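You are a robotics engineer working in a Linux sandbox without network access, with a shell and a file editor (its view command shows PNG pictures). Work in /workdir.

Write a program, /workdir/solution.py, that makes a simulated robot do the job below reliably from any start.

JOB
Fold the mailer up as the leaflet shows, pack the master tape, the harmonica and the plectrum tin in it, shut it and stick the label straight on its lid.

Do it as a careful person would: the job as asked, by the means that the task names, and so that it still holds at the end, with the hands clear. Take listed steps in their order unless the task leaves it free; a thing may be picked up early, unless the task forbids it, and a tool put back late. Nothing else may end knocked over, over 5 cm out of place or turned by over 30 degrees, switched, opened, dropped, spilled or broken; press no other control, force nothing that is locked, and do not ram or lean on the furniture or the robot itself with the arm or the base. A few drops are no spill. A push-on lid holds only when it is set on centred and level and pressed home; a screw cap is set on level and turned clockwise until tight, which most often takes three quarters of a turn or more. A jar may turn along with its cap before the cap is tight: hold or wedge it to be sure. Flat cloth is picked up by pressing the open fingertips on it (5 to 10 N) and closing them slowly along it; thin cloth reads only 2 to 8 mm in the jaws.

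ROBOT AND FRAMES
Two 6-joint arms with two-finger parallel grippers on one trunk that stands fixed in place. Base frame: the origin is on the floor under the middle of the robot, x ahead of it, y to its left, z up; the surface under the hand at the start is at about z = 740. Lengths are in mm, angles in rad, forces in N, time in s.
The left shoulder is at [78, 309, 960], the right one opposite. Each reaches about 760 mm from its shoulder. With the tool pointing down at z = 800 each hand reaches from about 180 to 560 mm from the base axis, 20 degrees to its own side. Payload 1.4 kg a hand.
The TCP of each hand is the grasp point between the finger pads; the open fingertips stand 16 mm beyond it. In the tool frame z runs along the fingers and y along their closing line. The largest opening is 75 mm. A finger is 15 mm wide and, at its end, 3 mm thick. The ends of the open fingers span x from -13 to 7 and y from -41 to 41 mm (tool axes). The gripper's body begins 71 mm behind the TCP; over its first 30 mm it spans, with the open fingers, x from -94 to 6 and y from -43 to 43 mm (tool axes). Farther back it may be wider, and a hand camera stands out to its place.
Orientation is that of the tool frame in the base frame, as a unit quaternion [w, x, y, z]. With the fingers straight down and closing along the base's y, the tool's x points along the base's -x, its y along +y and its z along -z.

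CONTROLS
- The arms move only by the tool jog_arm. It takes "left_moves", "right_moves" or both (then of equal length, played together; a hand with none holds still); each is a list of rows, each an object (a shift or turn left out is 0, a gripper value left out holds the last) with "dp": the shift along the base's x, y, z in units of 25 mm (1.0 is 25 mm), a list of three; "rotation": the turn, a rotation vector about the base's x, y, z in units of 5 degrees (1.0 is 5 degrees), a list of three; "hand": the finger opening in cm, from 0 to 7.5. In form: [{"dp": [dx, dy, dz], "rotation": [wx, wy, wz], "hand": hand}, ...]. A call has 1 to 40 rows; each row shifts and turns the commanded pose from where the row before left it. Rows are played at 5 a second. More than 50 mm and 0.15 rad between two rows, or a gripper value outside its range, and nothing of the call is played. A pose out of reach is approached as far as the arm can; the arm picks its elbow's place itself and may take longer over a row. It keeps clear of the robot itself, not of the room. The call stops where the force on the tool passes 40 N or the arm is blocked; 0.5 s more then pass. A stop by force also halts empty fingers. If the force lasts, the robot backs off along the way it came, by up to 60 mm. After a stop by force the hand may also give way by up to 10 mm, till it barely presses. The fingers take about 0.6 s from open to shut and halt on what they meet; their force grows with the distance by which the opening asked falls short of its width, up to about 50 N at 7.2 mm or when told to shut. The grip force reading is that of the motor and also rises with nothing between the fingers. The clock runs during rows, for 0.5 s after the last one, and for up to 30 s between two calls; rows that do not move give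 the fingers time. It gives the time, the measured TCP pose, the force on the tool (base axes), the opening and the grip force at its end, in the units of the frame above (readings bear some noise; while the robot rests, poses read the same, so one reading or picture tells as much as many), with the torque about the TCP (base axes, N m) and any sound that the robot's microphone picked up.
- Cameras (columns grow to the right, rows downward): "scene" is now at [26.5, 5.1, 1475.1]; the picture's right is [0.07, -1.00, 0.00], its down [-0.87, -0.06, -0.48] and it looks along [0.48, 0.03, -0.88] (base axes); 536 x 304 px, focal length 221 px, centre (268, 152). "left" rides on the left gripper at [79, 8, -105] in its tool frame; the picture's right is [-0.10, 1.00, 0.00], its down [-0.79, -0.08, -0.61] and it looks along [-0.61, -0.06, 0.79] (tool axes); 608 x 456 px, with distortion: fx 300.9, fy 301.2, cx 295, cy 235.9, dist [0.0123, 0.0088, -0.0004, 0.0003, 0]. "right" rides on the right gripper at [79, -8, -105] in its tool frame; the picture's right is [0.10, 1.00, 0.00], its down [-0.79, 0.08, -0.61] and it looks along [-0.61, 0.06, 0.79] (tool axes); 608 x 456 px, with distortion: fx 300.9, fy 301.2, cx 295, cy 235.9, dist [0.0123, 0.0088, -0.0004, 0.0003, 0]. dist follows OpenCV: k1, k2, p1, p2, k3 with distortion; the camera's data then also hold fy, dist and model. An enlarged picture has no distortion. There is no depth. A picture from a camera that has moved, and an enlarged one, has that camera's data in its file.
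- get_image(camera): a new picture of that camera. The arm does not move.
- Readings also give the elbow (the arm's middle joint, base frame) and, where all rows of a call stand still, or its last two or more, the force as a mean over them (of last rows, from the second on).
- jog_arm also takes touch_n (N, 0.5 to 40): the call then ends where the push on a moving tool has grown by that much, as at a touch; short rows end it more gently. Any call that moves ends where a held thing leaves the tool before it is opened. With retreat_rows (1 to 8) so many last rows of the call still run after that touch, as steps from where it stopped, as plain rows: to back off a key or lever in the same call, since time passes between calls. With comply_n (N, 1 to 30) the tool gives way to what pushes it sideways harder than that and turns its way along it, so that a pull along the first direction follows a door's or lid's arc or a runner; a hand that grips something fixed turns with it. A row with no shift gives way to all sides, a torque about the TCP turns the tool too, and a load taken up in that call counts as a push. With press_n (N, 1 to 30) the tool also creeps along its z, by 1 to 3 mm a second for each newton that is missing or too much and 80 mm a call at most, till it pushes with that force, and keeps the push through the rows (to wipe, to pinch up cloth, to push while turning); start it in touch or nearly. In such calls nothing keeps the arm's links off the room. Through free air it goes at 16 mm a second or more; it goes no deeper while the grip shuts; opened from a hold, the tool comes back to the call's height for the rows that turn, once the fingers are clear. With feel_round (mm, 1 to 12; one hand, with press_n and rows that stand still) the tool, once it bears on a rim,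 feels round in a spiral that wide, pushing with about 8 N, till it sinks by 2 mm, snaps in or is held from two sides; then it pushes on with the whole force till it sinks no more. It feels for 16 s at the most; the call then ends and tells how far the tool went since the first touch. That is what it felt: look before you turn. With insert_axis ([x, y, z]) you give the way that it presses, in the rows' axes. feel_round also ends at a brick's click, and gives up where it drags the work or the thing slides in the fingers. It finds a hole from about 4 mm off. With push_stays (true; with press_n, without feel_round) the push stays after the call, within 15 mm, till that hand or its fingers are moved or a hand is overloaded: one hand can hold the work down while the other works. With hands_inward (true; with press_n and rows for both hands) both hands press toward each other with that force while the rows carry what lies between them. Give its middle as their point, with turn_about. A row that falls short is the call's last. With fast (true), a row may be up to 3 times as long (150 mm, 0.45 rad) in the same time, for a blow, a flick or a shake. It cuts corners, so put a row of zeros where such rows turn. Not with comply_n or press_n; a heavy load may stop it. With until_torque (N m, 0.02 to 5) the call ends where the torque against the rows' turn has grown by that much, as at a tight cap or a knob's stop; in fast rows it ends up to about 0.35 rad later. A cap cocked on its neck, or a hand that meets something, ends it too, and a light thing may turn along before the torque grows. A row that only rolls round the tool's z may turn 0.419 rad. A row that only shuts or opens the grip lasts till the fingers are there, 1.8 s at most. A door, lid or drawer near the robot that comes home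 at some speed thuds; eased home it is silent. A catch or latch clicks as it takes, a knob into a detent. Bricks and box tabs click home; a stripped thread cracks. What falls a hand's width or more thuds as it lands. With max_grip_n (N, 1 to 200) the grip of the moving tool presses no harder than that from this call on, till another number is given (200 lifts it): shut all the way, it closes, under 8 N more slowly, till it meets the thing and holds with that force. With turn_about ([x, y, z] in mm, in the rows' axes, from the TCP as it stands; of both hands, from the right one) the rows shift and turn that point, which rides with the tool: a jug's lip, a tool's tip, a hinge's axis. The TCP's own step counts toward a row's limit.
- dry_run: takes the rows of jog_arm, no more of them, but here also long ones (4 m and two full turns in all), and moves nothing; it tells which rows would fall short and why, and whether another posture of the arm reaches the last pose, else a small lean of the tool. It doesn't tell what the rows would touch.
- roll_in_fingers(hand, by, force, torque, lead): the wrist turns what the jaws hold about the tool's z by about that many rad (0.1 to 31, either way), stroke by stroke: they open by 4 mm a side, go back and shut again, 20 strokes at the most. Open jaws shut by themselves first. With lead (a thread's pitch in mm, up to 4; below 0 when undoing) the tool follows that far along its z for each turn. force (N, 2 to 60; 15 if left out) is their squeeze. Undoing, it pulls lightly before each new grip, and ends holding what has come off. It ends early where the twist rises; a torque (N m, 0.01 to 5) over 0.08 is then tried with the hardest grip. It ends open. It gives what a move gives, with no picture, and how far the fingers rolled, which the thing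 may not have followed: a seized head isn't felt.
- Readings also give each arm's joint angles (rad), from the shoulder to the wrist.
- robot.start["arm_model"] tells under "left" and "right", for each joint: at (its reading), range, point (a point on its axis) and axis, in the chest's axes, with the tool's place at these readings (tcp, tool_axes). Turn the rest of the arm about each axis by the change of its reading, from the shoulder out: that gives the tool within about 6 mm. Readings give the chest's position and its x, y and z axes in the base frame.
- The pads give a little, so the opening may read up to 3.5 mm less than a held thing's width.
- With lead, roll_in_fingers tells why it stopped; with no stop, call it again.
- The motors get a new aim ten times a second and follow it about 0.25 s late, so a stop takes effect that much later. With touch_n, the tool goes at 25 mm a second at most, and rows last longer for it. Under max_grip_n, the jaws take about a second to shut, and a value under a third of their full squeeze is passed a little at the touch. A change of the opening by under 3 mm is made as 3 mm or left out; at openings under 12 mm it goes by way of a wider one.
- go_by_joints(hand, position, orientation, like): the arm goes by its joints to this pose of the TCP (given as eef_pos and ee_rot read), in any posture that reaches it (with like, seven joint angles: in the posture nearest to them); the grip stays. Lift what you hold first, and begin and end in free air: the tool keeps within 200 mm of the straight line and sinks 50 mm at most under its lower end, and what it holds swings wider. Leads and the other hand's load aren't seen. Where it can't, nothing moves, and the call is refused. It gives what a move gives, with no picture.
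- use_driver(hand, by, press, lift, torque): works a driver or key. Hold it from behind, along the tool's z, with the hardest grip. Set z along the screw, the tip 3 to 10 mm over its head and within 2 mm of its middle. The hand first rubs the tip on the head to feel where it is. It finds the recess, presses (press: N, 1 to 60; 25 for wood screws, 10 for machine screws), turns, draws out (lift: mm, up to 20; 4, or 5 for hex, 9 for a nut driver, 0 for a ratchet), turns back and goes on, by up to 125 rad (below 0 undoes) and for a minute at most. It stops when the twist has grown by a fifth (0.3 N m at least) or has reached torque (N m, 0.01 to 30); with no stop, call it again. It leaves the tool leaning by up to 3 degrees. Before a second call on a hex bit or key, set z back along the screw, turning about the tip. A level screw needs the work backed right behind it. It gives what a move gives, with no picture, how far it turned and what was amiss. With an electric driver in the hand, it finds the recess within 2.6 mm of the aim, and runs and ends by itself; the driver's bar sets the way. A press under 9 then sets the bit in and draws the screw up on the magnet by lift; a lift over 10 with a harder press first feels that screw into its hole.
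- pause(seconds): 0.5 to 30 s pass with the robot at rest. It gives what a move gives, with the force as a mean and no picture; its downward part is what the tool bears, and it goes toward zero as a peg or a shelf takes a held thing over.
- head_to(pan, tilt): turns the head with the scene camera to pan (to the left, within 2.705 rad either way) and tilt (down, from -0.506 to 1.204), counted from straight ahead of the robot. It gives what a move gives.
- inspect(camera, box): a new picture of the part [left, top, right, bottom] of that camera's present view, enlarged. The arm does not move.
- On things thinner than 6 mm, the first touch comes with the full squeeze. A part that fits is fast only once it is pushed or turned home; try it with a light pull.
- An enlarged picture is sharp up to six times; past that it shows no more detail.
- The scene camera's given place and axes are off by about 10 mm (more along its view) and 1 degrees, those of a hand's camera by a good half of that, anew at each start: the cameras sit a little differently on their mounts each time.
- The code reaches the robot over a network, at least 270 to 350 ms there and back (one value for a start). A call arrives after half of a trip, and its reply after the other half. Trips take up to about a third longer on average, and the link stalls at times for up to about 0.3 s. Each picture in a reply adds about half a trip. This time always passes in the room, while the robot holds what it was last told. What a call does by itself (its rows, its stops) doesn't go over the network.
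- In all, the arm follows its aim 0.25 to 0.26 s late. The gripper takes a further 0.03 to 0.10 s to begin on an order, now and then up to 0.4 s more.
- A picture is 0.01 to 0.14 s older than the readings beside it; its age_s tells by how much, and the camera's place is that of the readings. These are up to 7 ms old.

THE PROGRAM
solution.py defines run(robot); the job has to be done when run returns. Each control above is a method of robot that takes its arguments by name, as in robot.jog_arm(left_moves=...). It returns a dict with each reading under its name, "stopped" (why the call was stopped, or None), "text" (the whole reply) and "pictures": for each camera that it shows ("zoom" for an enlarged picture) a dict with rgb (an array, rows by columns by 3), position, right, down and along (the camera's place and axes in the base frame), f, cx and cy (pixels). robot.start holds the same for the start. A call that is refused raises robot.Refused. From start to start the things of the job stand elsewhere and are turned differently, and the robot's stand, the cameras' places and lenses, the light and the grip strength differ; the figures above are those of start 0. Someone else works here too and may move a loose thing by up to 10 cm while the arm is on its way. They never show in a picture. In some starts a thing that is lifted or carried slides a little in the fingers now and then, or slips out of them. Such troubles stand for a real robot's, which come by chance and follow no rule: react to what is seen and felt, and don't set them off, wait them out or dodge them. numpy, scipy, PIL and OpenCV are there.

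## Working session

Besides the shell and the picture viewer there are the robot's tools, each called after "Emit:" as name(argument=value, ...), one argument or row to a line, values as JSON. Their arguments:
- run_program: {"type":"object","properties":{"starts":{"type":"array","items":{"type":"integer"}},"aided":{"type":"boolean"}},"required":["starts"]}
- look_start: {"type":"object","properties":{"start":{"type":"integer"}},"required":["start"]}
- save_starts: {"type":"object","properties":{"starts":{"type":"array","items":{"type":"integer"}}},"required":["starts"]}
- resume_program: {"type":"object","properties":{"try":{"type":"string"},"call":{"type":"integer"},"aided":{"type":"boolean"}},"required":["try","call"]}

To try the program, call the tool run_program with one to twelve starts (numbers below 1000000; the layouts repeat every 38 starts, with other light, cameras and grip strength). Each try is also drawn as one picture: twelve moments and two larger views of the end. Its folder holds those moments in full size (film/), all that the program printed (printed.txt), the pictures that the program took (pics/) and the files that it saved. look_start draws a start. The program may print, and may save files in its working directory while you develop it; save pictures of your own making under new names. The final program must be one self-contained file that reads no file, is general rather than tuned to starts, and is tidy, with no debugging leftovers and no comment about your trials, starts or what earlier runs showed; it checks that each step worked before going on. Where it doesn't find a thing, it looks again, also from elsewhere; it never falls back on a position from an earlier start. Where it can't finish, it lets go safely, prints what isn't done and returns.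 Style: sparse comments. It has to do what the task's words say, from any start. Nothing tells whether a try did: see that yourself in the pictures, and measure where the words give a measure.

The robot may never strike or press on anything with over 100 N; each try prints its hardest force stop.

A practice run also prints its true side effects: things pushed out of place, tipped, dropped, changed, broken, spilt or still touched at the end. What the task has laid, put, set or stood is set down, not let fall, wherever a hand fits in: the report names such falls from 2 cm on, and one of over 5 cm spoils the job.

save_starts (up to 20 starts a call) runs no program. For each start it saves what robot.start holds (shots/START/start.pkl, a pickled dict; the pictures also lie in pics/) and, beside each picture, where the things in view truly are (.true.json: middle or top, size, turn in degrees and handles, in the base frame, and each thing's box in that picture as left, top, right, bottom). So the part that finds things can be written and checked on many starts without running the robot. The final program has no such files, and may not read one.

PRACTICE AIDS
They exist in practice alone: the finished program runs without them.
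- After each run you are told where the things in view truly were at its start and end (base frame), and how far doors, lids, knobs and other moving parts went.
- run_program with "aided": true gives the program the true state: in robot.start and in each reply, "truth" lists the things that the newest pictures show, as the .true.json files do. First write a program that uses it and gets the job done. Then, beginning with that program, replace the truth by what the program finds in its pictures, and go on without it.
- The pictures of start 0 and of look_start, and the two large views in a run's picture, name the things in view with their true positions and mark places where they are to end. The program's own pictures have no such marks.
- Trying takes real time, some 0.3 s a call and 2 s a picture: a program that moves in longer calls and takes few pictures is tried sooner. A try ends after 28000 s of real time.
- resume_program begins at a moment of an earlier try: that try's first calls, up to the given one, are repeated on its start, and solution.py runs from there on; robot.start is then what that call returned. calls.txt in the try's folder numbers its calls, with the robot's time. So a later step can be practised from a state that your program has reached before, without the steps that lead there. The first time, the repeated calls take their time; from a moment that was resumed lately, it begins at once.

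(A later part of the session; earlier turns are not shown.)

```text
start 165: the program ran to its end; ended at 1152 s after 503 calls; force stops 0; side effects: none; picture: runs/090_start165/film.png
truly, at the start (base frame, mm): mailer middle [419.0, -112.0, 741.0], turned -36.0 degrees; master tape middle [541.0, -392.0, 752.0], turned 89.0 degrees; mailer inside top [421.0, -109.0, 743.0], turned -36.0 degrees; harmonica middle [445.0, -386.0, 753.0], turned 82.0 degrees; plectrum tin middle [358.0, -380.0, 752.0], turned 92.0 degrees; label middle [425.0, 289.0, 815.0], turned -84.0 degrees; mailer left inner wall middle [261.0, 4.0, 741.0], turned to 0.0 degrees (shut 90.0, open 0.0); mailer left wall top middle [292.0, -18.0, 741.0], turned to 0.0 degrees (shut 90.0, open 0.0); mailer left outer wall middle [323.0, -41.0, 741.0], turned to -0.0 degrees (shut 90.0, open 0.0); purple post tray middle [453.0, -386.0, 746.0], turned 86.0 degrees; mailer left back ear middle [388.0, 24.0, 741.0], turned to 0.0 degrees (shut 90.0, open 0.0); mailer front wall middle [365.0, -186.0, 741.0], turned to 0.0 degrees (shut 90.0, open 0.0); mailer right front ear middle [450.0, -247.0, 741.0], turned to -0.0 degrees (shut 90.0, open 0.0); mailer left front ear middle [281.0, -123.0, 741.0], turned to -0.0 degrees (shut 90.0, open 0.0); mailer left lid wing middle [448.0, 93.0, 741.0], turned to 0.0 degrees (shut 90.0, open 0.0); mailer back wall middle [474.0, -37.0, 741.0], turned to -0.0 degrees (shut 90.0, open 0.0)
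truly, at the end (base frame, mm): mailer middle [418.0, -59.0, 741.0], turned -93.0 degrees; label middle [415.0, -79.0, 812.0], turned -93.0 degrees; mailer right wall top middle [414.0, -139.0, 813.0], turned to 78.9 degrees (shut 90.0, open 0.0); mailer right front ear middle [382.0, -137.0, 776.0], turned to 89.8 degrees (shut 90.0, open 0.0); mailer right outer wall middle [414.0, -142.0, 777.0], turned to 89.7 degrees (shut 90.0, open 0.0); label feeder middle [463.0, 293.0, 777.0], turned -84.0 degrees; mailer right inner wall middle [414.0, -135.0, 779.0], turned to 100.4 degrees (shut 90.0, open 0.0); mailer right lid wing middle [416.0, -126.0, 784.0], turned to 100.4 degrees (shut 90.0, open 0.0); mailer lid middle [418.0, -59.0, 810.0], turned to 91.4 degrees (shut 90.0, open 0.0); mailer front wall middle [361.0, -56.0, 777.0], turned to 89.4 degrees (shut 90.0, open 0.0); mailer tuck flap middle [364.0, -57.0, 776.0], turned to 88.2 degrees (shut 90.0, open 0.0); purple post tray middle [453.0, -386.0, 746.0], turned 86.0 degrees; mailer left wall top middle [421.0, 21.0, 813.0], turned to 82.2 degrees (shut 90.0, open 0.0); mailer back wall middle [473.0, -61.0, 777.0], turned to 91.0 degrees (shut 90.0, open 0.0); mailer left front ear middle [390.0, 22.0, 776.0], turned to 89.5 degrees (shut 90.0, open 0.0); mailer left outer wall middle [421.0, 24.0, 777.0], turned to 89.7 degrees (shut 90.0, open 0.0)
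truly, parts that move: mailer left inner wall turns from 90 (shut) to 0 (open) degrees: 0 at the start, -0.1 to 111.7 on the way, 97.1 at the end; mailer left wall top turns from 90 (shut) to 0 (open) degrees: 0 at the start, 0 to 93.1 on the way, 82.2 at the end; mailer left outer wall turns from 90 (shut) to 0 (open) degrees: -0 at the start, -0.1 to 90 on the way, 89.7 at the end; mailer left back ear turns from 90 (shut) to 0 (open) degrees: 0 at the start, -13.7 to 140.1 on the way, 89.5 at the end; mailer front wall turns from 90 (shut) to 0 (open) degrees: 0 at the start, 0 to 128.7 on the way, 89.4 at the end; mailer right front ear turns from 90 (shut) to 0 (open) degrees: -0 at the start, -0 to 161.4 on the way, 89.8 at the end; mailer left front ear turns from 90 (shut) to 0 (open) degrees: -0 at the start, -0 to 166.6 on the way, 89.5 at the end; mailer left lid wing turns from 90 (shut) to 0 (open) degrees: 0 at the start, -1.1 to 166.6 on the way, 96.9 at the end
The mailer is folded, packed, shut and labelled.

start 166: the program ran to its end; ended at 1218 s after 543 calls; force stops 0; side effects: none; picture: runs/090_start166/film.png
truly, at the start (base frame, mm): mailer middle [368.0, 138.0, 741.0], turned -98.0 degrees; master tape middle [443.0, -218.0, 752.0], turned 114.0 degrees; mailer inside top [372.0, 137.0, 743.0], turned -98.0 degrees; harmonica middle [353.0, -252.0, 753.0], turned 107.0 degrees; plectrum tin middle [272.0, -283.0, 752.0], turned 117.0 degrees; label middle [389.0, 487.0, 815.0], turned -117.0 degrees; mailer right inner wall middle [342.0, -57.0, 741.0], turned to 0.0 degrees (shut 90.0, open 0.0); mailer right wall top middle [347.0, -19.0, 741.0], turned to 0.0 degrees (shut 90.0, open 0.0); purple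 post tray middle [360.0, -249.0, 746.0], turned 111.0 degrees; mailer right outer wall middle [352.0, 20.0, 741.0], turned to -0.0 degrees (shut 90.0, open 0.0); mailer front wall middle [277.0, 150.0, 741.0], turned to 0.0 degrees (shut 90.0, open 0.0); mailer right front ear middle [264.0, 46.0, 741.0], turned to -0.0 degrees (shut 90.0, open 0.0); mailer right back ear middle [444.0, 21.0, 741.0], turned to 0.0 degrees (shut 90.0, open 0.0); mailer left front ear middle [293.0, 254.0, 741.0], turned to -0.0 degrees (shut 90.0, open 0.0); mailer left outer wall middle [384.0, 256.0, 741.0], turned to -0.0 degrees (shut 90.0, open 0.0); mailer back wall middle [460.0, 125.0, 741.0], turned to -0.0 degrees (shut 90.0, open 0.0)
truly, at the end (base frame, mm): mailer middle [392.0, -22.0, 741.0], turned -71.0 degrees; label middle [401.0, -39.0, 812.0], turned -71.0 degrees; purple post tray middle [360.0, -257.0, 746.0], turned 112.0 degrees; mailer right wall top middle [418.0, -98.0, 813.0], turned to 82.8 degrees (shut 90.0, open 0.0); mailer right front ear middle [388.0, -108.0, 776.0], turned to 89.5 degrees (shut 90.0, open 0.0); mailer left wall top middle [367.0, 54.0, 813.0], turned to 81.6 degrees (shut 90.0, open 0.0); mailer right outer wall middle [419.0, -101.0, 777.0], turned to 89.7 degrees (shut 90.0, open 0.0); mailer right inner wall middle [417.0, -94.0, 778.0], turned to 96.6 degrees (shut 90.0, open 0.0); mailer right lid wing middle [416.0, -86.0, 784.0], turned to 97.5 degrees (shut 90.0, open 0.0); mailer left outer wall middle [365.0, 57.0, 777.0], turned to 89.7 degrees (shut 90.0, open 0.0); mailer front wall middle [338.0, -40.0, 777.0], turned to 89.4 degrees (shut 90.0, open 0.0); mailer tuck flap middle [341.0, -39.0, 776.0], turned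 to 88.2 degrees (shut 90.0, open 0.0); label feeder middle [423.0, 470.0, 777.0], turned -117.0 degrees; mailer left front ear middle [337.0, 44.0, 776.0], turned to 89.5 degrees (shut 90.0, open 0.0); mailer left inner wall middle [368.0, 51.0, 779.0], turned to 97.7 degrees (shut 90.0, open 0.0); mailer left lid wing middle [372.0, 43.0, 784.0], turned to 100.3 degrees (shut 90.0, open 0.0)
truly, parts that move: mailer right inner wall turns from 90 (shut) to 0 (open) degrees: 0 at the start, 0 to 115.3 on the way, 96.6 at the end; mailer right wall top turns from 90 (shut) to 0 (open) degrees: 0 at the start, 0 to 84.3 on the way, 82.8 at the end; mailer right outer wall turns from 90 (shut) to 0 (open) degrees: -0 at the start, -0 to 90.4 on the way, 89.7 at the end; mailer front wall turns from 90 (shut) to 0 (open) degrees: 0 at the start, 0 to 141.9 on the way, 89.4 at the end; mailer right front ear turns from 90 (shut) to 0 (open) degrees: -0 at the start, -14.1 to 154.1 on the way, 89.5 at the end; mailer right back ear turns from 90 (shut) to 0 (open) degrees: 0 at the start, -9.1 to 146.4 on the way, 89.5 at the end; mailer left front ear turns from 90 (shut) to 0 (open) degrees: -0 at the start, -14.1 to 161.1 on the way, 89.5 at the end; mailer left outer wall turns from 90 (shut) to 0 (open) degrees: -0 at the start, -0.1 to 90 on the way, 89.7 at the end
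Trouble: the master tape is not in the hand
Trouble: the mailer is no longer where it was
The mailer is folded, packed, shut and labelled.

start 167: the program ran to its end; ended at 1155 s after 523 calls; force stops 0; side effects: none; picture: runs/090_start167/film.png
truly, at the start (base frame, mm): mailer middle [398.0, 4.0, 741.0], turned -56.0 degrees; master tape middle [578.0, -448.0, 752.0], turned 90.0 degrees; mailer inside top [402.0, 6.0, 743.0], turned -56.0 degrees; harmonica middle [482.0, -443.0, 753.0], turned 83.0 degrees; plectrum tin middle [395.0, -439.0, 752.0], turned 93.0 degrees; label middle [469.0, 290.0, 815.0], turned -68.0 degrees; label feeder middle [504.0, 305.0, 777.0], turned -68.0 degrees; mailer left inner wall middle [290.0, 168.0, 741.0], turned to 0.0 degrees (shut 90.0, open 0.0); mailer left wall top middle [311.0, 136.0, 741.0], turned to 0.0 degrees (shut 90.0, open 0.0); purple post tray middle [490.0, -444.0, 746.0], turned 87.0 degrees; mailer left back ear middle [416.0, 142.0, 741.0], turned to 0.0 degrees (shut 90.0, open 0.0); mailer left lid wing middle [496.0, 187.0, 741.0], turned to 0.0 degrees (shut 90.0, open 0.0); mailer left outer wall middle [332.0, 103.0, 741.0], turned to -0.0 degrees (shut 90.0, open 0.0); mailer left front ear middle [265.0, 42.0, 741.0], turned to -0.0 degrees (shut 90.0, open 0.0); mailer back wall middle [475.0, 55.0, 741.0], turned to -0.0 degrees (shut 90.0, open 0.0); mailer lid middle [550.0, 105.0, 741.0], turned to -0.0 degrees (shut 90.0, open 0.0)
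truly, at the end (base frame, mm): mailer middle [417.0, -84.0, 741.0], turned -91.0 degrees; label middle [421.0, -104.0, 812.0], turned -91.0 degrees; mailer right wall top middle [415.0, -164.0, 813.0], turned to 77.6 degrees (shut 90.0, open 0.0); mailer right front ear middle [384.0, -163.0, 776.0], turned to 89.8 degrees (shut 90.0, open 0.0); mailer right outer wall middle [415.0, -167.0, 777.0], turned to 89.7 degrees (shut 90.0, open 0.0); mailer right inner wall middle [415.0, -160.0, 779.0], turned to 101.7 degrees (shut 90.0, open 0.0); mailer right lid wing middle [417.0, -151.0, 784.0], turned to 100.0 degrees (shut 90.0, open 0.0); mailer front wall middle [360.0, -83.0, 777.0], turned to 89.3 degrees (shut 90.0, open 0.0); mailer tuck flap middle [363.0, -83.0, 776.0], turned to 88.2 degrees (shut 90.0, open 0.0); mailer lid middle [417.0, -84.0, 810.0], turned to 91.4 degrees (shut 90.0, open 0.0); label feeder middle [504.0, 305.0, 777.0], turned -68.0 degrees; mailer back wall middle [473.0, -85.0, 777.0], turned to 91.0 degrees (shut 90.0, open 0.0); mailer left wall top middle [418.0, -4.0, 813.0], turned to 82.7 degrees (shut 90.0, open 0.0); mailer left lid wing middle [420.0, -15.0, 784.0], turned to 97.3 degrees (shut 90.0, open 0.0); mailer left front ear middle [387.0, -3.0, 776.0], turned to 89.5 degrees (shut 90.0, open 0.0); mailer left inner wall middle [418.0, -7.0, 778.0], turned to 96.6 degrees (shut 90.0, open 0.0)
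truly, parts that move: mailer left inner wall turns from 90 (shut) to 0 (open) degrees: 0 at the start, 0 to 110.7 on the way, 96.6 at the end; mailer left wall top turns from 90 (shut) to 0 (open) degrees: 0 at the start, 0 to 95.1 on the way, 82.7 at the end; mailer left back ear turns from 90 (shut) to 0 (open) degrees: 0 at the start, -12.5 to 160.6 on the way, 89.5 at the end; mailer left lid wing turns from 90 (shut) to 0 (open) degrees: 0 at the start, 0 to 167.3 on the way, 97.3 at the end; mailer left outer wall turns from 90 (shut) to 0 (open) degrees: -0 at the start, -0 to 90.3 on the way, 89.7 at the end; mailer left front ear turns from 90 (shut) to 0 (open) degrees: -0 at the start, -8.5 to 162.4 on the way, 89.5 at the end; mailer back wall turns from 90 (shut) to 0 (open) degrees: -0 at the start, -0.1 to 141.1 on the way, 91 at the end; mailer lid turns from 90 (shut) to 0 (open) degrees: -0 at the start, -7.4 to 91.4 on the way, 91.4 at the end
The mailer is folded, packed, shut and labelled.

start 168: the program ran to its end; ended at 1136 s after 503 calls; force stops 0; side effects: none; picture: runs/090_start168/film.png
truly, at the start (base frame, mm): mailer middle [429.0, -59.0, 741.0], turned -92.0 degrees; master tape middle [370.0, -368.0, 752.0], turned -85.0 degrees; mailer inside top [433.0, -60.0, 743.0], turned -92.0 degrees; harmonica middle [465.0, -364.0, 753.0], turned -92.0 degrees; plectrum tin middle [552.0, -361.0, 752.0], turned -82.0 degrees; label middle [485.0, 303.0, 815.0], turned -102.0 degrees; mailer left front ear middle [342.0, 49.0, 741.0], turned to -0.0 degrees (shut 90.0, open 0.0); mailer front wall middle [337.0, -56.0, 741.0], turned to 0.0 degrees (shut 90.0, open 0.0); mailer right front ear middle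 [334.0, -161.0, 741.0], turned to -0.0 degrees (shut 90.0, open 0.0); mailer right inner wall middle [422.0, -255.0, 741.0], turned to 0.0 degrees (shut 90.0, open 0.0); mailer right wall top middle [423.0, -217.0, 741.0], turned to 0.0 degrees (shut 90.0, open 0.0); mailer left outer wall middle [433.0, 60.0, 741.0], turned to -0.0 degrees (shut 90.0, open 0.0); mailer right outer wall middle [425.0, -178.0, 741.0], turned to -0.0 degrees (shut 90.0, open 0.0); mailer left wall top middle [434.0, 98.0, 741.0], turned to 0.0 degrees (shut 90.0, open 0.0); purple post tray middle [457.0, -365.0, 746.0], turned -88.0 degrees; mailer left inner wall middle [436.0, 137.0, 741.0], turned to 0.0 degrees (shut 90.0, open 0.0)
truly, at the end (base frame, mm): mailer middle [416.0, -61.0, 741.0], turned -93.0 degrees; label middle [417.0, -82.0, 812.0], turned -93.0 degrees; mailer right wall top middle [412.0, -141.0, 813.0], turned to 77.4 degrees (shut 90.0, open 0.0); mailer right front ear middle [380.0, -139.0, 776.0], turned to 89.9 degrees (shut 90.0, open 0.0); mailer right outer wall middle [412.0, -145.0, 777.0], turned to 89.7 degrees (shut 90.0, open 0.0); mailer right inner wall middle [412.0, -138.0, 779.0], turned to 101.9 degrees (shut 90.0, open 0.0); mailer right lid wing middle [414.0, -129.0, 784.0], turned to 100.4 degrees (shut 90.0, open 0.0); mailer front wall middle [359.0, -58.0, 777.0], turned to 89.4 degrees (shut 90.0, open 0.0); mailer lid middle [417.0, -61.0, 810.0], turned to 91.4 degrees (shut 90.0, open 0.0); mailer tuck flap middle [362.0, -58.0, 776.0], turned to 88.2 degrees (shut 90.0, open 0.0); purple post tray middle [457.0, -365.0, 746.0], turned -88.0 degrees; label feeder middle [522.0, 295.0, 777.0], turned -102.0 degrees; mailer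 left wall top middle [420.0, 19.0, 813.0], turned to 83.7 degrees (shut 90.0, open 0.0); mailer left front ear middle [389.0, 20.0, 776.0], turned to 89.5 degrees (shut 90.0, open 0.0); mailer left outer wall middle [421.0, 22.0, 777.0], turned to 89.6 degrees (shut 90.0, open 0.0); mailer back wall middle [472.0, -64.0, 777.0], turned to 91.0 degrees (shut 90.0, open 0.0)
truly, parts that move: mailer left front ear turns from 90 (shut) to 0 (open) degrees: -0 at the start, -17.4 to 167 on the way, 89.5 at the end; mailer front wall turns from 90 (shut) to 0 (open) degrees: 0 at the start, 0 to 142.9 on the way, 89.4 at the end; mailer right front ear turns from 90 (shut) to 0 (open) degrees: -0 at the start, -17.4 to 165.7 on the way, 89.9 at the end; mailer right inner wall turns from 90 (shut) to 0 (open) degrees: 0 at the start, 0 to 111.8 on the way, 101.9 at the end; mailer right wall top turns from 90 (shut) to 0 (open) degrees: 0 at the start, -0.1 to 79.8 on the way, 77.4 at the end; mailer left outer wall turns from 90 (shut) to 0 (open) degrees: -0 at the start, -0 to 89.9 on the way, 89.6 at the end; mailer right outer wall turns from 90 (shut) to 0 (open) degrees: -0 at the start, -0 to 90.4 on the way, 89.7 at the end; mailer left wall top turns from 90 (shut) to 0 (open) degrees: 0 at the start, 0 to 97.8 on the way, 83.7 at the end
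The mailer is folded, packed, shut and labelled.

start 169: the program ran to its end; ended at 1227 s after 551 calls; force stops 0; side effects: none; picture: runs/090_start169/film.png
truly, at the start (base frame, mm): mailer middle [429.0, 98.0, 741.0], turned -106.0 degrees; master tape middle [383.0, -261.0, 752.0], turned -99.0 degrees; mailer inside top [432.0, 97.0, 743.0], turned -106.0 degrees; harmonica middle [477.0, -280.0, 753.0], turned -106.0 degrees; plectrum tin middle [562.0, -297.0, 752.0], turned -96.0 degrees; label middle [484.0, 392.0, 815.0], turned -95.0 degrees; mailer front wall middle [340.0, 123.0, 741.0], turned to 0.0 degrees (shut 90.0, open 0.0); mailer left front ear middle [370.0, 224.0, 741.0], turned to -0.0 degrees (shut 90.0, open 0.0); mailer right front ear middle [312.0, 22.0, 741.0], turned to -0.0 degrees (shut 90.0, open 0.0); mailer left outer wall middle [461.0, 212.0, 741.0], turned to -0.0 degrees (shut 90.0, open 0.0); mailer right outer wall middle [396.0, -17.0, 741.0], turned to -0.0 degrees (shut 90.0, open 0.0); mailer left wall top middle [472.0, 249.0, 741.0], turned to 0.0 degrees (shut 90.0, open 0.0); mailer right wall top middle [385.0, -54.0, 741.0], turned to 0.0 degrees (shut 90.0, open 0.0); mailer back wall middle [517.0, 72.0, 741.0], turned to -0.0 degrees (shut 90.0, open 0.0); mailer left inner wall middle [483.0, 286.0, 741.0], turned to 0.0 degrees (shut 90.0, open 0.0); mailer left back ear middle [545.0, 174.0, 741.0], turned to 0.0 degrees (shut 90.0, open 0.0)
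truly, at the end (base frame, mm): mailer middle [405.0, -50.0, 741.0], turned -96.0 degrees; label middle [405.0, -73.0, 812.0], turned -96.0 degrees; mailer right wall top middle [398.0, -130.0, 813.0], turned to 79.5 degrees (shut 90.0, open 0.0); mailer right front ear middle [366.0, -127.0, 776.0], turned to 89.9 degrees (shut 90.0, open 0.0); mailer right outer wall middle [397.0, -133.0, 777.0], turned to 89.7 degrees (shut 90.0, open 0.0); mailer right inner wall middle [398.0, -126.0, 779.0], turned to 99.8 degrees (shut 90.0, open 0.0); mailer right lid wing middle [400.0, -121.0, 784.0], turned to 93.7 degrees (shut 90.0, open 0.0); purple post tray middle [460.0, -288.0, 746.0], turned -104.0 degrees; mailer lid middle [406.0, -50.0, 810.0], turned to 91.5 degrees (shut 90.0, open 0.0); mailer front wall middle [349.0, -45.0, 777.0], turned to 89.4 degrees (shut 90.0, open 0.0); mailer tuck flap middle [352.0, -45.0, 776.0], turned to 88.2 degrees (shut 90.0, open 0.0); mailer left wall top middle [413.0, 29.0, 813.0], turned to 80.9 degrees (shut 90.0, open 0.0); label feeder middle [522.0, 388.0, 777.0], turned -95.0 degrees; mailer back wall middle [461.0, -56.0, 777.0], turned to 90.9 degrees (shut 90.0, open 0.0); mailer left front ear middle [382.0, 32.0, 776.0], turned to 89.5 degrees (shut 90.0, open 0.0); mailer left outer wall middle [414.0, 33.0, 777.0], turned to 89.7 degrees (shut 90.0, open 0.0)
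truly, parts that move: mailer front wall turns from 90 (shut) to 0 (open) degrees: 0 at the start, 0 to 142.9 on the way, 89.4 at the end; mailer left front ear turns from 90 (shut) to 0 (open) degrees: -0 at the start, -17.5 to 167.1 on the way, 89.5 at the end; mailer right front ear turns from 90 (shut) to 0 (open) degrees: -0 at the start, -17.5 to 171.1 on the way, 89.9 at the end; mailer left outer wall turns from 90 (shut) to 0 (open) degrees: -0 at the start, -0 to 90 on the way, 89.7 at the end; mailer right outer wall turns from 90 (shut) to 0 (open) degrees: -0 at the start, -0 to 90.4 on the way, 89.7 at the end; mailer left wall top turns from 90 (shut) to 0 (open) degrees: 0 at the start, 0 to 91.4 on the way, 80.9 at the end; mailer right wall top turns from 90 (shut) to 0 (open) degrees: 0 at the start, -0.1 to 81.1 on the way, 79.5 at the end; mailer back wall turns from 90 (shut) to 0 (open) degrees: -0 at the start, -0 to 141.6 on the way, 90.9 at the end
The mailer is folded, packed, shut and labelled.

start 170: the program ran to its end; ended at 1001 s after 463 calls; force stops 0; side effects: none; picture: runs/090_start170/film.png
truly, at the start (base frame, mm): mailer middle [389.0, 96.0, 741.0], turned -156.0 degrees; master tape middle [343.0, -280.0, 752.0], turned -100.0 degrees; mailer inside top [390.0, 92.0, 743.0], turned -156.0 degrees; harmonica middle [436.0, -302.0, 753.0], turned -107.0 degrees; plectrum tin middle [521.0, -322.0, 752.0], turned -97.0 degrees; label middle [436.0, 317.0, 815.0], turned -77.0 degrees; mailer right front ear middle [256.0, 137.0, 741.0], turned to -0.0 degrees (shut 90.0, open 0.0); mailer front wall middle [352.0, 180.0, 741.0], turned to 0.0 degrees (shut 90.0, open 0.0); mailer right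 outer wall middle [280.0, 48.0, 741.0], turned to -0.0 degrees (shut 90.0, open 0.0); mailer right wall top middle [244.0, 33.0, 741.0], turned to 0.0 degrees (shut 90.0, open 0.0); mailer right inner wall middle [209.0, 17.0, 741.0], turned to 0.0 degrees (shut 90.0, open 0.0); mailer right back ear middle [329.0, -29.0, 741.0], turned to 0.0 degrees (shut 90.0, open 0.0); mailer back wall middle [426.0, 11.0, 741.0], turned to -0.0 degrees (shut 90.0, open 0.0); mailer left front ear middle [449.0, 221.0, 741.0], turned to -0.0 degrees (shut 90.0, open 0.0); mailer left outer wall middle [498.0, 143.0, 741.0], turned to -0.0 degrees (shut 90.0, open 0.0); mailer left back ear middle [521.0, 55.0, 741.0], turned to 0.0 degrees (shut 90.0, open 0.0)
truly, at the end (base frame, mm): mailer middle [408.0, -51.0, 741.0], turned -92.0 degrees; label middle [408.0, -73.0, 812.0], turned -92.0 degrees; mailer right wall top middle [405.0, -131.0, 813.0], turned to 80.1 degrees (shut 90.0, open 0.0); mailer right front ear middle [373.0, -130.0, 776.0], turned to 90.0 degrees (shut 90.0, open 0.0); mailer right outer wall middle [405.0, -135.0, 777.0], turned to 89.7 degrees (shut 90.0, open 0.0); mailer right inner wall middle [405.0, -128.0, 779.0], turned to 99.2 degrees (shut 90.0, open 0.0); purple post tray middle [420.0, -304.0, 746.0], turned -105.0 degrees; mailer right lid wing middle [407.0, -120.0, 784.0], turned to 97.8 degrees (shut 90.0, open 0.0); label feeder middle [473.0, 325.0, 777.0], turned -77.0 degrees; mailer lid middle [409.0, -51.0, 810.0], turned to 91.4 degrees (shut 90.0, open 0.0); mailer front wall middle [352.0, -49.0, 777.0], turned to 89.4 degrees (shut 90.0, open 0.0); mailer tuck flap middle [355.0, -49.0, 776.0], turned to 88.2 degrees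 (shut 90.0, open 0.0); mailer left wall top middle [412.0, 29.0, 813.0], turned to 82.6 degrees (shut 90.0, open 0.0); mailer left front ear middle [380.0, 30.0, 776.0], turned to 89.5 degrees (shut 90.0, open 0.0); mailer back wall middle [464.0, -54.0, 777.0], turned to 91.0 degrees (shut 90.0, open 0.0); mailer left outer wall middle [412.0, 32.0, 777.0], turned to 89.7 degrees (shut 90.0, open 0.0)
truly, parts that move: mailer right front ear turns from 90 (shut) to 0 (open) degrees: -0 at the start, -6.9 to 172 on the way, 90 at the end; mailer front wall turns from 90 (shut) to 0 (open) degrees: 0 at the start, 0 to 138.5 on the way, 89.4 at the end; mailer right outer wall turns from 90 (shut) to 0 (open) degrees: -0 at the start, -0 to 90.4 on the way, 89.7 at the end; mailer right wall top turns from 90 (shut) to 0 (open) degrees: 0 at the start, 0 to 81.3 on the way, 80.1 at the end; mailer right inner wall turns from 90 (shut) to 0 (open) degrees: 0 at the start, 0 to 107.2 on the way, 99.2 at the end; mailer right back ear turns from 90 (shut) to 0 (open) degrees: 0 at the start, -14.2 to 153.2 on the way, 89.5 at the end; mailer back wall turns from 90 (shut) to 0 (open) degrees: -0 at the start, -0 to 142 on the way, 91 at the end; mailer left front ear turns from 90 (shut) to 0 (open) degrees: -0 at the start, -6.9 to 160.1 on the way, 89.5 at the end
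The mailer is folded, packed, shut and labelled.

start 171: the program ran to its end; ended at 1237 s after 549 calls; force stops 1, the hardest at 43 N; side effects: none; picture: runs/090_start171/film.png
truly, at the start (base frame, mm): mailer middle [370.0, 55.0, 741.0], turned -37.0 degrees; master tape middle [313.0, -231.0, 752.0], turned -114.0 degrees; mailer inside top [373.0, 58.0, 743.0], turned -37.0 degrees; harmonica middle [398.0, -275.0, 753.0], turned -121.0 degrees; plectrum tin middle [476.0, -314.0, 752.0], turned -111.0 degrees; label middle [380.0, 438.0, 815.0], turned -88.0 degrees; label feeder middle [418.0, 440.0, 777.0], turned -88.0 degrees; mailer right front ear middle [401.0, -81.0, 741.0], turned to -0.0 degrees (shut 90.0, open 0.0); mailer front wall middle [316.0, -19.0, 741.0], turned to 0.0 degrees (shut 90.0, open 0.0); purple post tray middle [391.0, -271.0, 746.0], turned -117.0 degrees; mailer left front ear middle [232.0, 45.0, 741.0], turned to -0.0 degrees (shut 90.0, open 0.0); mailer right outer wall middle [466.0, -16.0, 741.0], turned to -0.0 degrees (shut 90.0, open 0.0); mailer right wall top middle [497.0, -39.0, 741.0], turned to 0.0 degrees (shut 90.0, open 0.0); mailer left lid wing middle [400.0, 260.0, 741.0], turned to 0.0 degrees (shut 90.0, open 0.0); mailer right inner wall middle [528.0, -62.0, 741.0], turned to 0.0 degrees (shut 90.0, open 0.0); mailer left outer wall middle [275.0, 126.0, 741.0], turned to -0.0 degrees (shut 90.0, open 0.0)
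truly, at the end (base frame, mm): mailer middle [383.0, -10.0, 741.0], turned -92.0 degrees; label middle [384.0, -29.0, 812.0], turned -92.0 degrees; purple post tray middle [391.0, -271.0, 746.0], turned -117.0 degrees; mailer right wall top middle [381.0, -90.0, 813.0], turned to 78.6 degrees (shut 90.0, open 0.0); mailer right front ear middle [349.0, -89.0, 776.0], turned to 89.7 degrees (shut 90.0, open 0.0); mailer right outer wall middle [381.0, -93.0, 777.0], turned to 89.7 degrees (shut 90.0, open 0.0); mailer right inner wall middle [381.0, -86.0, 779.0], turned to 100.7 degrees (shut 90.0, open 0.0); mailer right lid wing middle [383.0, -77.0, 784.0], turned to 100.1 degrees (shut 90.0, open 0.0); mailer left wall top middle [385.0, 70.0, 813.0], turned to 82.7 degrees (shut 90.0, open 0.0); label feeder middle [418.0, 440.0, 777.0], turned -88.0 degrees; mailer left outer wall middle [385.0, 74.0, 777.0], turned to 89.7 degrees (shut 90.0, open 0.0); mailer left inner wall middle [385.0, 66.0, 778.0], turned to 96.6 degrees (shut 90.0, open 0.0); mailer left lid wing middle [387.0, 59.0, 784.0], turned to 97.1 degrees (shut 90.0, open 0.0); mailer lid middle [383.0, -10.0, 810.0], turned to 91.5 degrees (shut 90.0, open 0.0); mailer front wall middle [326.0, -8.0, 777.0], turned to 89.4 degrees (shut 90.0, open 0.0); mailer tuck flap middle [329.0, -8.0, 776.0], turned to 88.2 degrees (shut 90.0, open 0.0)
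truly, parts that move: mailer right front ear turns from 90 (shut) to 0 (open) degrees: -0 at the start, -4.6 to 162.9 on the way, 89.7 at the end; mailer front wall turns from 90 (shut) to 0 (open) degrees: 0 at the start, -0.1 to 137.1 on the way, 89.4 at the end; mailer left front ear turns from 90 (shut) to 0 (open) degrees: -0 at the start, -4.6 to 165 on the way, 89.5 at the end; mailer right outer wall turns from 90 (shut) to 0 (open) degrees: -0 at the start, -0.1 to 90.4 on the way, 89.7 at the end; mailer right wall top turns from 90 (shut) to 0 (open) degrees: 0 at the start, 0 to 79.9 on the way, 78.6 at the end; mailer left lid wing turns from 90 (shut) to 0 (open) degrees: 0 at the start, -0.2 to 167.1 on the way, 97.1 at the end; mailer right inner wall turns from 90 (shut) to 0 (open) degrees: 0 at the start, -0.1 to 112.3 on the way, 100.7 at the end; mailer left outer wall turns from 90 (shut) to 0 (open) degrees: -0 at the start, -0 to 89.9 on the way, 89.7 at the end
Trouble: the label is not straight on the lid
The mailer is folded, packed, shut and labelled.

start 172: the program ran to its end; ended at 1036 s after 458 calls; force stops 0; side effects: none; picture: runs/090_start172/film.png
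truly, at the start (base frame, mm): mailer middle [549.0, 92.0, 741.0], turned 124.0 degrees; master tape middle [594.0, -345.0, 752.0], turned 123.0 degrees; mailer inside top [546.0, 89.0, 743.0], turned 124.0 degrees; harmonica middle [511.0, -394.0, 753.0], turned 116.0 degrees; plectrum tin middle [436.0, -438.0, 752.0], turned 126.0 degrees; label middle [537.0, 346.0, 815.0], turned -80.0 degrees; mailer tuck flap middle [326.0, -59.0, 741.0], turned to -0.0 degrees (shut 90.0, open 0.0); mailer left lid wing middle [453.0, -92.0, 741.0], turned to 0.0 degrees (shut 90.0, open 0.0); mailer lid middle [398.0, -10.0, 741.0], turned to -0.0 degrees (shut 90.0, open 0.0); mailer left back ear middle [533.0, -46.0, 741.0], turned to 0.0 degrees (shut 90.0, open 0.0); purple post tray middle [518.0, -390.0, 746.0], turned 120.0 degrees; mailer right inner wall middle [440.0, 254.0, 741.0], turned to 0.0 degrees (shut 90.0, open 0.0); mailer right lid wing middle [343.0, 71.0, 741.0], turned to 0.0 degrees (shut 90.0, open 0.0); mailer back wall middle [473.0, 40.0, 741.0], turned to -0.0 degrees (shut 90.0, open 0.0); mailer right wall top middle [461.0, 222.0, 741.0], turned to 0.0 degrees (shut 90.0, open 0.0); label feeder middle [574.0, 353.0, 777.0], turned -80.0 degrees
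truly, at the end (base frame, mm): mailer middle [401.0, -36.0, 741.0], turned -92.0 degrees; label middle [397.0, -54.0, 812.0], turned -92.0 degrees; mailer right wall top middle [398.0, -116.0, 813.0], turned to 76.9 degrees (shut 90.0, open 0.0); mailer right outer wall middle [398.0, -120.0, 777.0], turned to 89.8 degrees (shut 90.0, open 0.0); mailer right inner wall middle [398.0, -113.0, 779.0], turned to 102.4 degrees (shut 90.0, open 0.0); mailer right lid wing middle [400.0, -104.0, 784.0], turned to 100.2 degrees (shut 90.0, open 0.0); mailer left wall top middle [404.0, 44.0, 813.0], turned to 84.4 degrees (shut 90.0, open 0.0); mailer left front ear middle [373.0, 45.0, 776.0], turned to 89.5 degrees (shut 90.0, open 0.0); mailer left outer wall middle [404.0, 47.0, 777.0], turned to 89.6 degrees (shut 90.0, open 0.0); mailer left inner wall middle [404.0, 40.0, 778.0], turned to 94.9 degrees (shut 90.0, open 0.0); mailer left lid wing middle [406.0, 32.0, 784.0], turned to 97.4 degrees (shut 90.0, open 0.0); mailer lid middle [401.0, -36.0, 810.0], turned to 91.5 degrees (shut 90.0, open 0.0); mailer front wall middle [344.0, -34.0, 777.0], turned to 89.4 degrees (shut 90.0, open 0.0); mailer tuck flap middle [347.0, -34.0, 776.0], turned to 88.1 degrees (shut 90.0, open 0.0); purple post tray middle [518.0, -390.0, 746.0], turned 120.0 degrees; mailer back wall middle [457.0, -39.0, 777.0], turned to 90.9 degrees (shut 90.0, open 0.0)
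truly, parts that move: mailer tuck flap turns from 90 (shut) to 0 (open) degrees: -0 at the start, -1.2 to 114.4 on the way, 88.1 at the end; mailer left lid wing turns from 90 (shut) to 0 (open) degrees: 0 at the start, 0 to 167.1 on the way, 97.4 at the end; mailer lid turns from 90 (shut) to 0 (open) degrees: -0 at the start, -7.2 to 91.5 on the way, 91.5 at the end; mailer left back ear turns from 90 (shut) to 0 (open) degrees: 0 at the start, -11.3 to 166.9 on the way, 89.5 at the end; mailer right inner wall turns from 90 (shut) to 0 (open) degrees: 0 at the start, 0 to 117.4 on the way, 102.4 at the end; mailer right lid wing turns from 90 (shut) to 0 (open) degrees: 0 at the start, 0 to 172 on the way, 100.2 at the end; mailer back wall turns from 90 (shut) to 0 (open) degrees: -0 at the start, -0 to 140.6 on the way, 90.9 at the end; mailer right wall top turns from 90 (shut) to 0 (open) degrees: 0 at the start, 0 to 79.8 on the way, 76.9 at the end
The mailer is folded, packed, shut and labelled.

start 173: the program ran to its end; ended at 1066 s after 473 calls; force stops 0; side effects: none; picture: runs/090_start173/film.png
truly, at the start (base frame, mm): mailer middle [402.0, -11.0, 741.0], turned -102.0 degrees; master tape middle [550.0, -368.0, 752.0], turned 83.0 degrees; mailer inside top [406.0, -12.0, 743.0], turned -102.0 degrees; harmonica middle [455.0, -352.0, 753.0], turned 76.0 degrees; plectrum tin middle [369.0, -336.0, 752.0], turned 86.0 degrees; label middle [439.0, 334.0, 815.0], turned -97.0 degrees; mailer front wall middle [313.0, 8.0, 741.0], turned to 0.0 degrees (shut 90.0, open 0.0); mailer left front ear middle [335.0, 111.0, 741.0], turned to -0.0 degrees (shut 90.0, open 0.0); mailer right front ear middle [292.0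, -95.0, 741.0], turned to -0.0 degrees (shut 90.0, open 0.0); mailer left outer wall middle [427.0, 106.0, 741.0], turned to -0.0 degrees (shut 90.0, open 0.0); mailer left wall top middle [435.0, 144.0, 741.0], turned to 0.0 degrees (shut 90.0, open 0.0); mailer left inner wall middle [443.0, 181.0, 741.0], turned to 0.0 degrees (shut 90.0, open 0.0); mailer right outer wall middle [378.0, -127.0, 741.0], turned to -0.0 degrees (shut 90.0, open 0.0); mailer back wall middle [493.0, -30.0, 741.0], turned to -0.0 degrees (shut 90.0, open 0.0); mailer left back ear middle [513.0, 74.0, 741.0], turned to 0.0 degrees (shut 90.0, open 0.0); mailer right wall top middle [370.0, -165.0, 741.0], turned to 0.0 degrees (shut 90.0, open 0.0)
truly, at the end (base frame, mm): mailer middle [415.0, -75.0, 741.0], turned -94.0 degrees; label middle [416.0, -98.0, 812.0], turned -95.0 degrees; mailer right wall top middle [409.0, -155.0, 813.0], turned to 77.7 degrees (shut 90.0, open 0.0); mailer right front ear middle [378.0, -152.0, 776.0], turned to 89.9 degrees (shut 90.0, open 0.0); mailer right outer wall middle [409.0, -158.0, 777.0], turned to 89.7 degrees (shut 90.0, open 0.0); mailer right inner wall middle [410.0, -151.0, 779.0], turned to 101.6 degrees (shut 90.0, open 0.0); mailer right lid wing middle [412.0, -145.0, 784.0], turned to 93.5 degrees (shut 90.0, open 0.0); label feeder middle [476.0, 329.0, 777.0], turned -97.0 degrees; mailer lid middle [416.0, -75.0, 810.0], turned to 91.4 degrees (shut 90.0, open 0.0); mailer front wall middle [359.0, -71.0, 777.0], turned to 89.3 degrees (shut 90.0, open 0.0); mailer tuck flap middle [362.0, -71.0, 776.0], turned to 88.2 degrees (shut 90.0, open 0.0); purple post tray middle [463.0, -353.0, 746.0], turned 80.0 degrees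; mailer back wall middle [471.0, -79.0, 777.0], turned to 91.0 degrees (shut 90.0, open 0.0); mailer left wall top middle [421.0, 5.0, 813.0], turned to 81.1 degrees (shut 90.0, open 0.0); mailer left front ear middle [390.0, 7.0, 776.0], turned to 89.5 degrees (shut 90.0, open 0.0); mailer left lid wing middle [422.0, -8.0, 784.0], turned to 99.4 degrees (shut 90.0, open 0.0)
truly, parts that move: mailer front wall turns from 90 (shut) to 0 (open) degrees: 0 at the start, 0 to 131.5 on the way, 89.3 at the end; mailer left front ear turns from 90 (shut) to 0 (open) degrees: -0 at the start, -0 to 165.8 on the way, 89.5 at the end; mailer right front ear turns from 90 (shut) to 0 (open) degrees: -0 at the start, -0 to 162 on the way, 89.9 at the end; mailer left outer wall turns from 90 (shut) to 0 (open) degrees: -0 at the start, -0 to 90 on the way, 89.7 at the end; mailer left wall top turns from 90 (shut) to 0 (open) degrees: 0 at the start, 0 to 93.3 on the way, 81.1 at the end; mailer left inner wall turns from 90 (shut) to 0 (open) degrees: 0 at the start, 0 to 109.8 on the way, 98.3 at the end; mailer right outer wall turns from 90 (shut) to 0 (open) degrees: -0 at the start, -0 to 90.3 on the way, 89.7 at the end; mailer back wall turns from 90 (shut) to 0 (open) degrees: -0 at the start, -0.1 to 140.5 on the way, 91 at the end
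The mailer is folded, packed, shut and labelled.
```

```bash
cd /workdir && cmp solution.py bak8/final.py && echo same && ls runs | tail -30 && cat inside.py && cat seq.py
```

```text
same
087_start133
087_start134
087_start135
087_start136
087_start137
088_start129
089_start138
089_start139
089_start140
089_start141
089_start142
089_start143
089_start144
089_start145
089_start146
089_start147
089_start148
089_start149
090_start150
090_start151
090_start164
090_start165
090_start166
090_start167
090_start168
090_start169
090_start170
090_start171
090_start172
090_start173
import glob,cv2,numpy as np,os,sys
ims=[]
for d in sys.argv[1:]:
    fs=sorted(glob.glob(f'/workdir/runs/{d}/pics/*zoom*.png')); n=lambda f:int(os.path.basename(f)[:3])
    f=min(fs,key=lambda f:abs(n(f)-(n(fs[-1])-82))); im=cv2.imread(f)
    im=cv2.resize(im,(456,258)); im=(255*(im/255.)**.7).astype(np.uint8); cv2.putText(im,f'{d} {os.path.basename(f)}',(5,18),0,.6,(0,0,255),2); ims.append(im)
ims+=[0*ims[0]]*(-len(ims)%3)
cv2.imwrite('/workdir/view/a.png',np.vstack([np.hstack(ims[i:i+3]) for i in range(0,len(ims),3)]))
import sys,glob,os
from mont import *
d='runs/'+sys.argv[1]; a,b=int(sys.argv[2]),int(sys.argv[3])
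L=[l.split() for l in open(d+'/calls.txt')]; L=[l for l in L if l and l[0].isdigit()]
fs=sorted(f for f in glob.glob(d+'/pics/*.png') if '/000_' not in f)
pc=[l for l in L if l[3] in('inspect','get_image')]
assert len(pc)==len(fs),(len(pc),len(fs))
print(' '.join(f"{l[0]}:{l[3][0]}{float(l[1])-float(k[1]):.1f}" for k,l in zip(L,L[1:]) if a<=int(l[0])<=b))
sel=[(l,f) for l,f in zip(pc,fs) if a<=int(l[0])<=b and (len(sys.argv)<6 or any(k in f for k in sys.argv[5].split(',')))]
cols=int(sys.argv[4]) if len(sys.argv)>4 else 4
montage([Image.open(f) for _,f in sel],cols,1400//cols,'view/a.png',[f'call {l[0]} t={l[1]} '+f.split('/')[-1][:-4] for l,f in sel])
```

```bash
cd /workdir && cat > ends.py <<'E'
import glob,cv2,numpy as np,os,sys
ims=[]
for d in sys.argv[1:]:
    fs=sorted(glob.glob(f'/workdir/runs/{d}/pics/*zoom*.png')); f=fs[-1]; im=cv2.imread(f)
    im=cv2.resize(im,(456,258)); im=(255*(im/255.)**.8).astype(np.uint8); cv2.putText(im,f'{d} {os.path.basename(f)}',(5,18),0,.6,(0,0,255),2); ims.append(im)
ims+=[0*ims[0]]*(-len(ims)%3)
cv2.imwrite('/workdir/view/b.png',np.vstack([np.hstack(ims[i:i+3]) for i in range(0,len(ims),3)]))
E
R=$(ls runs | grep ^090_); python3 ends.py $R; python3 inside.py $R
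```

```text
(no output)
```

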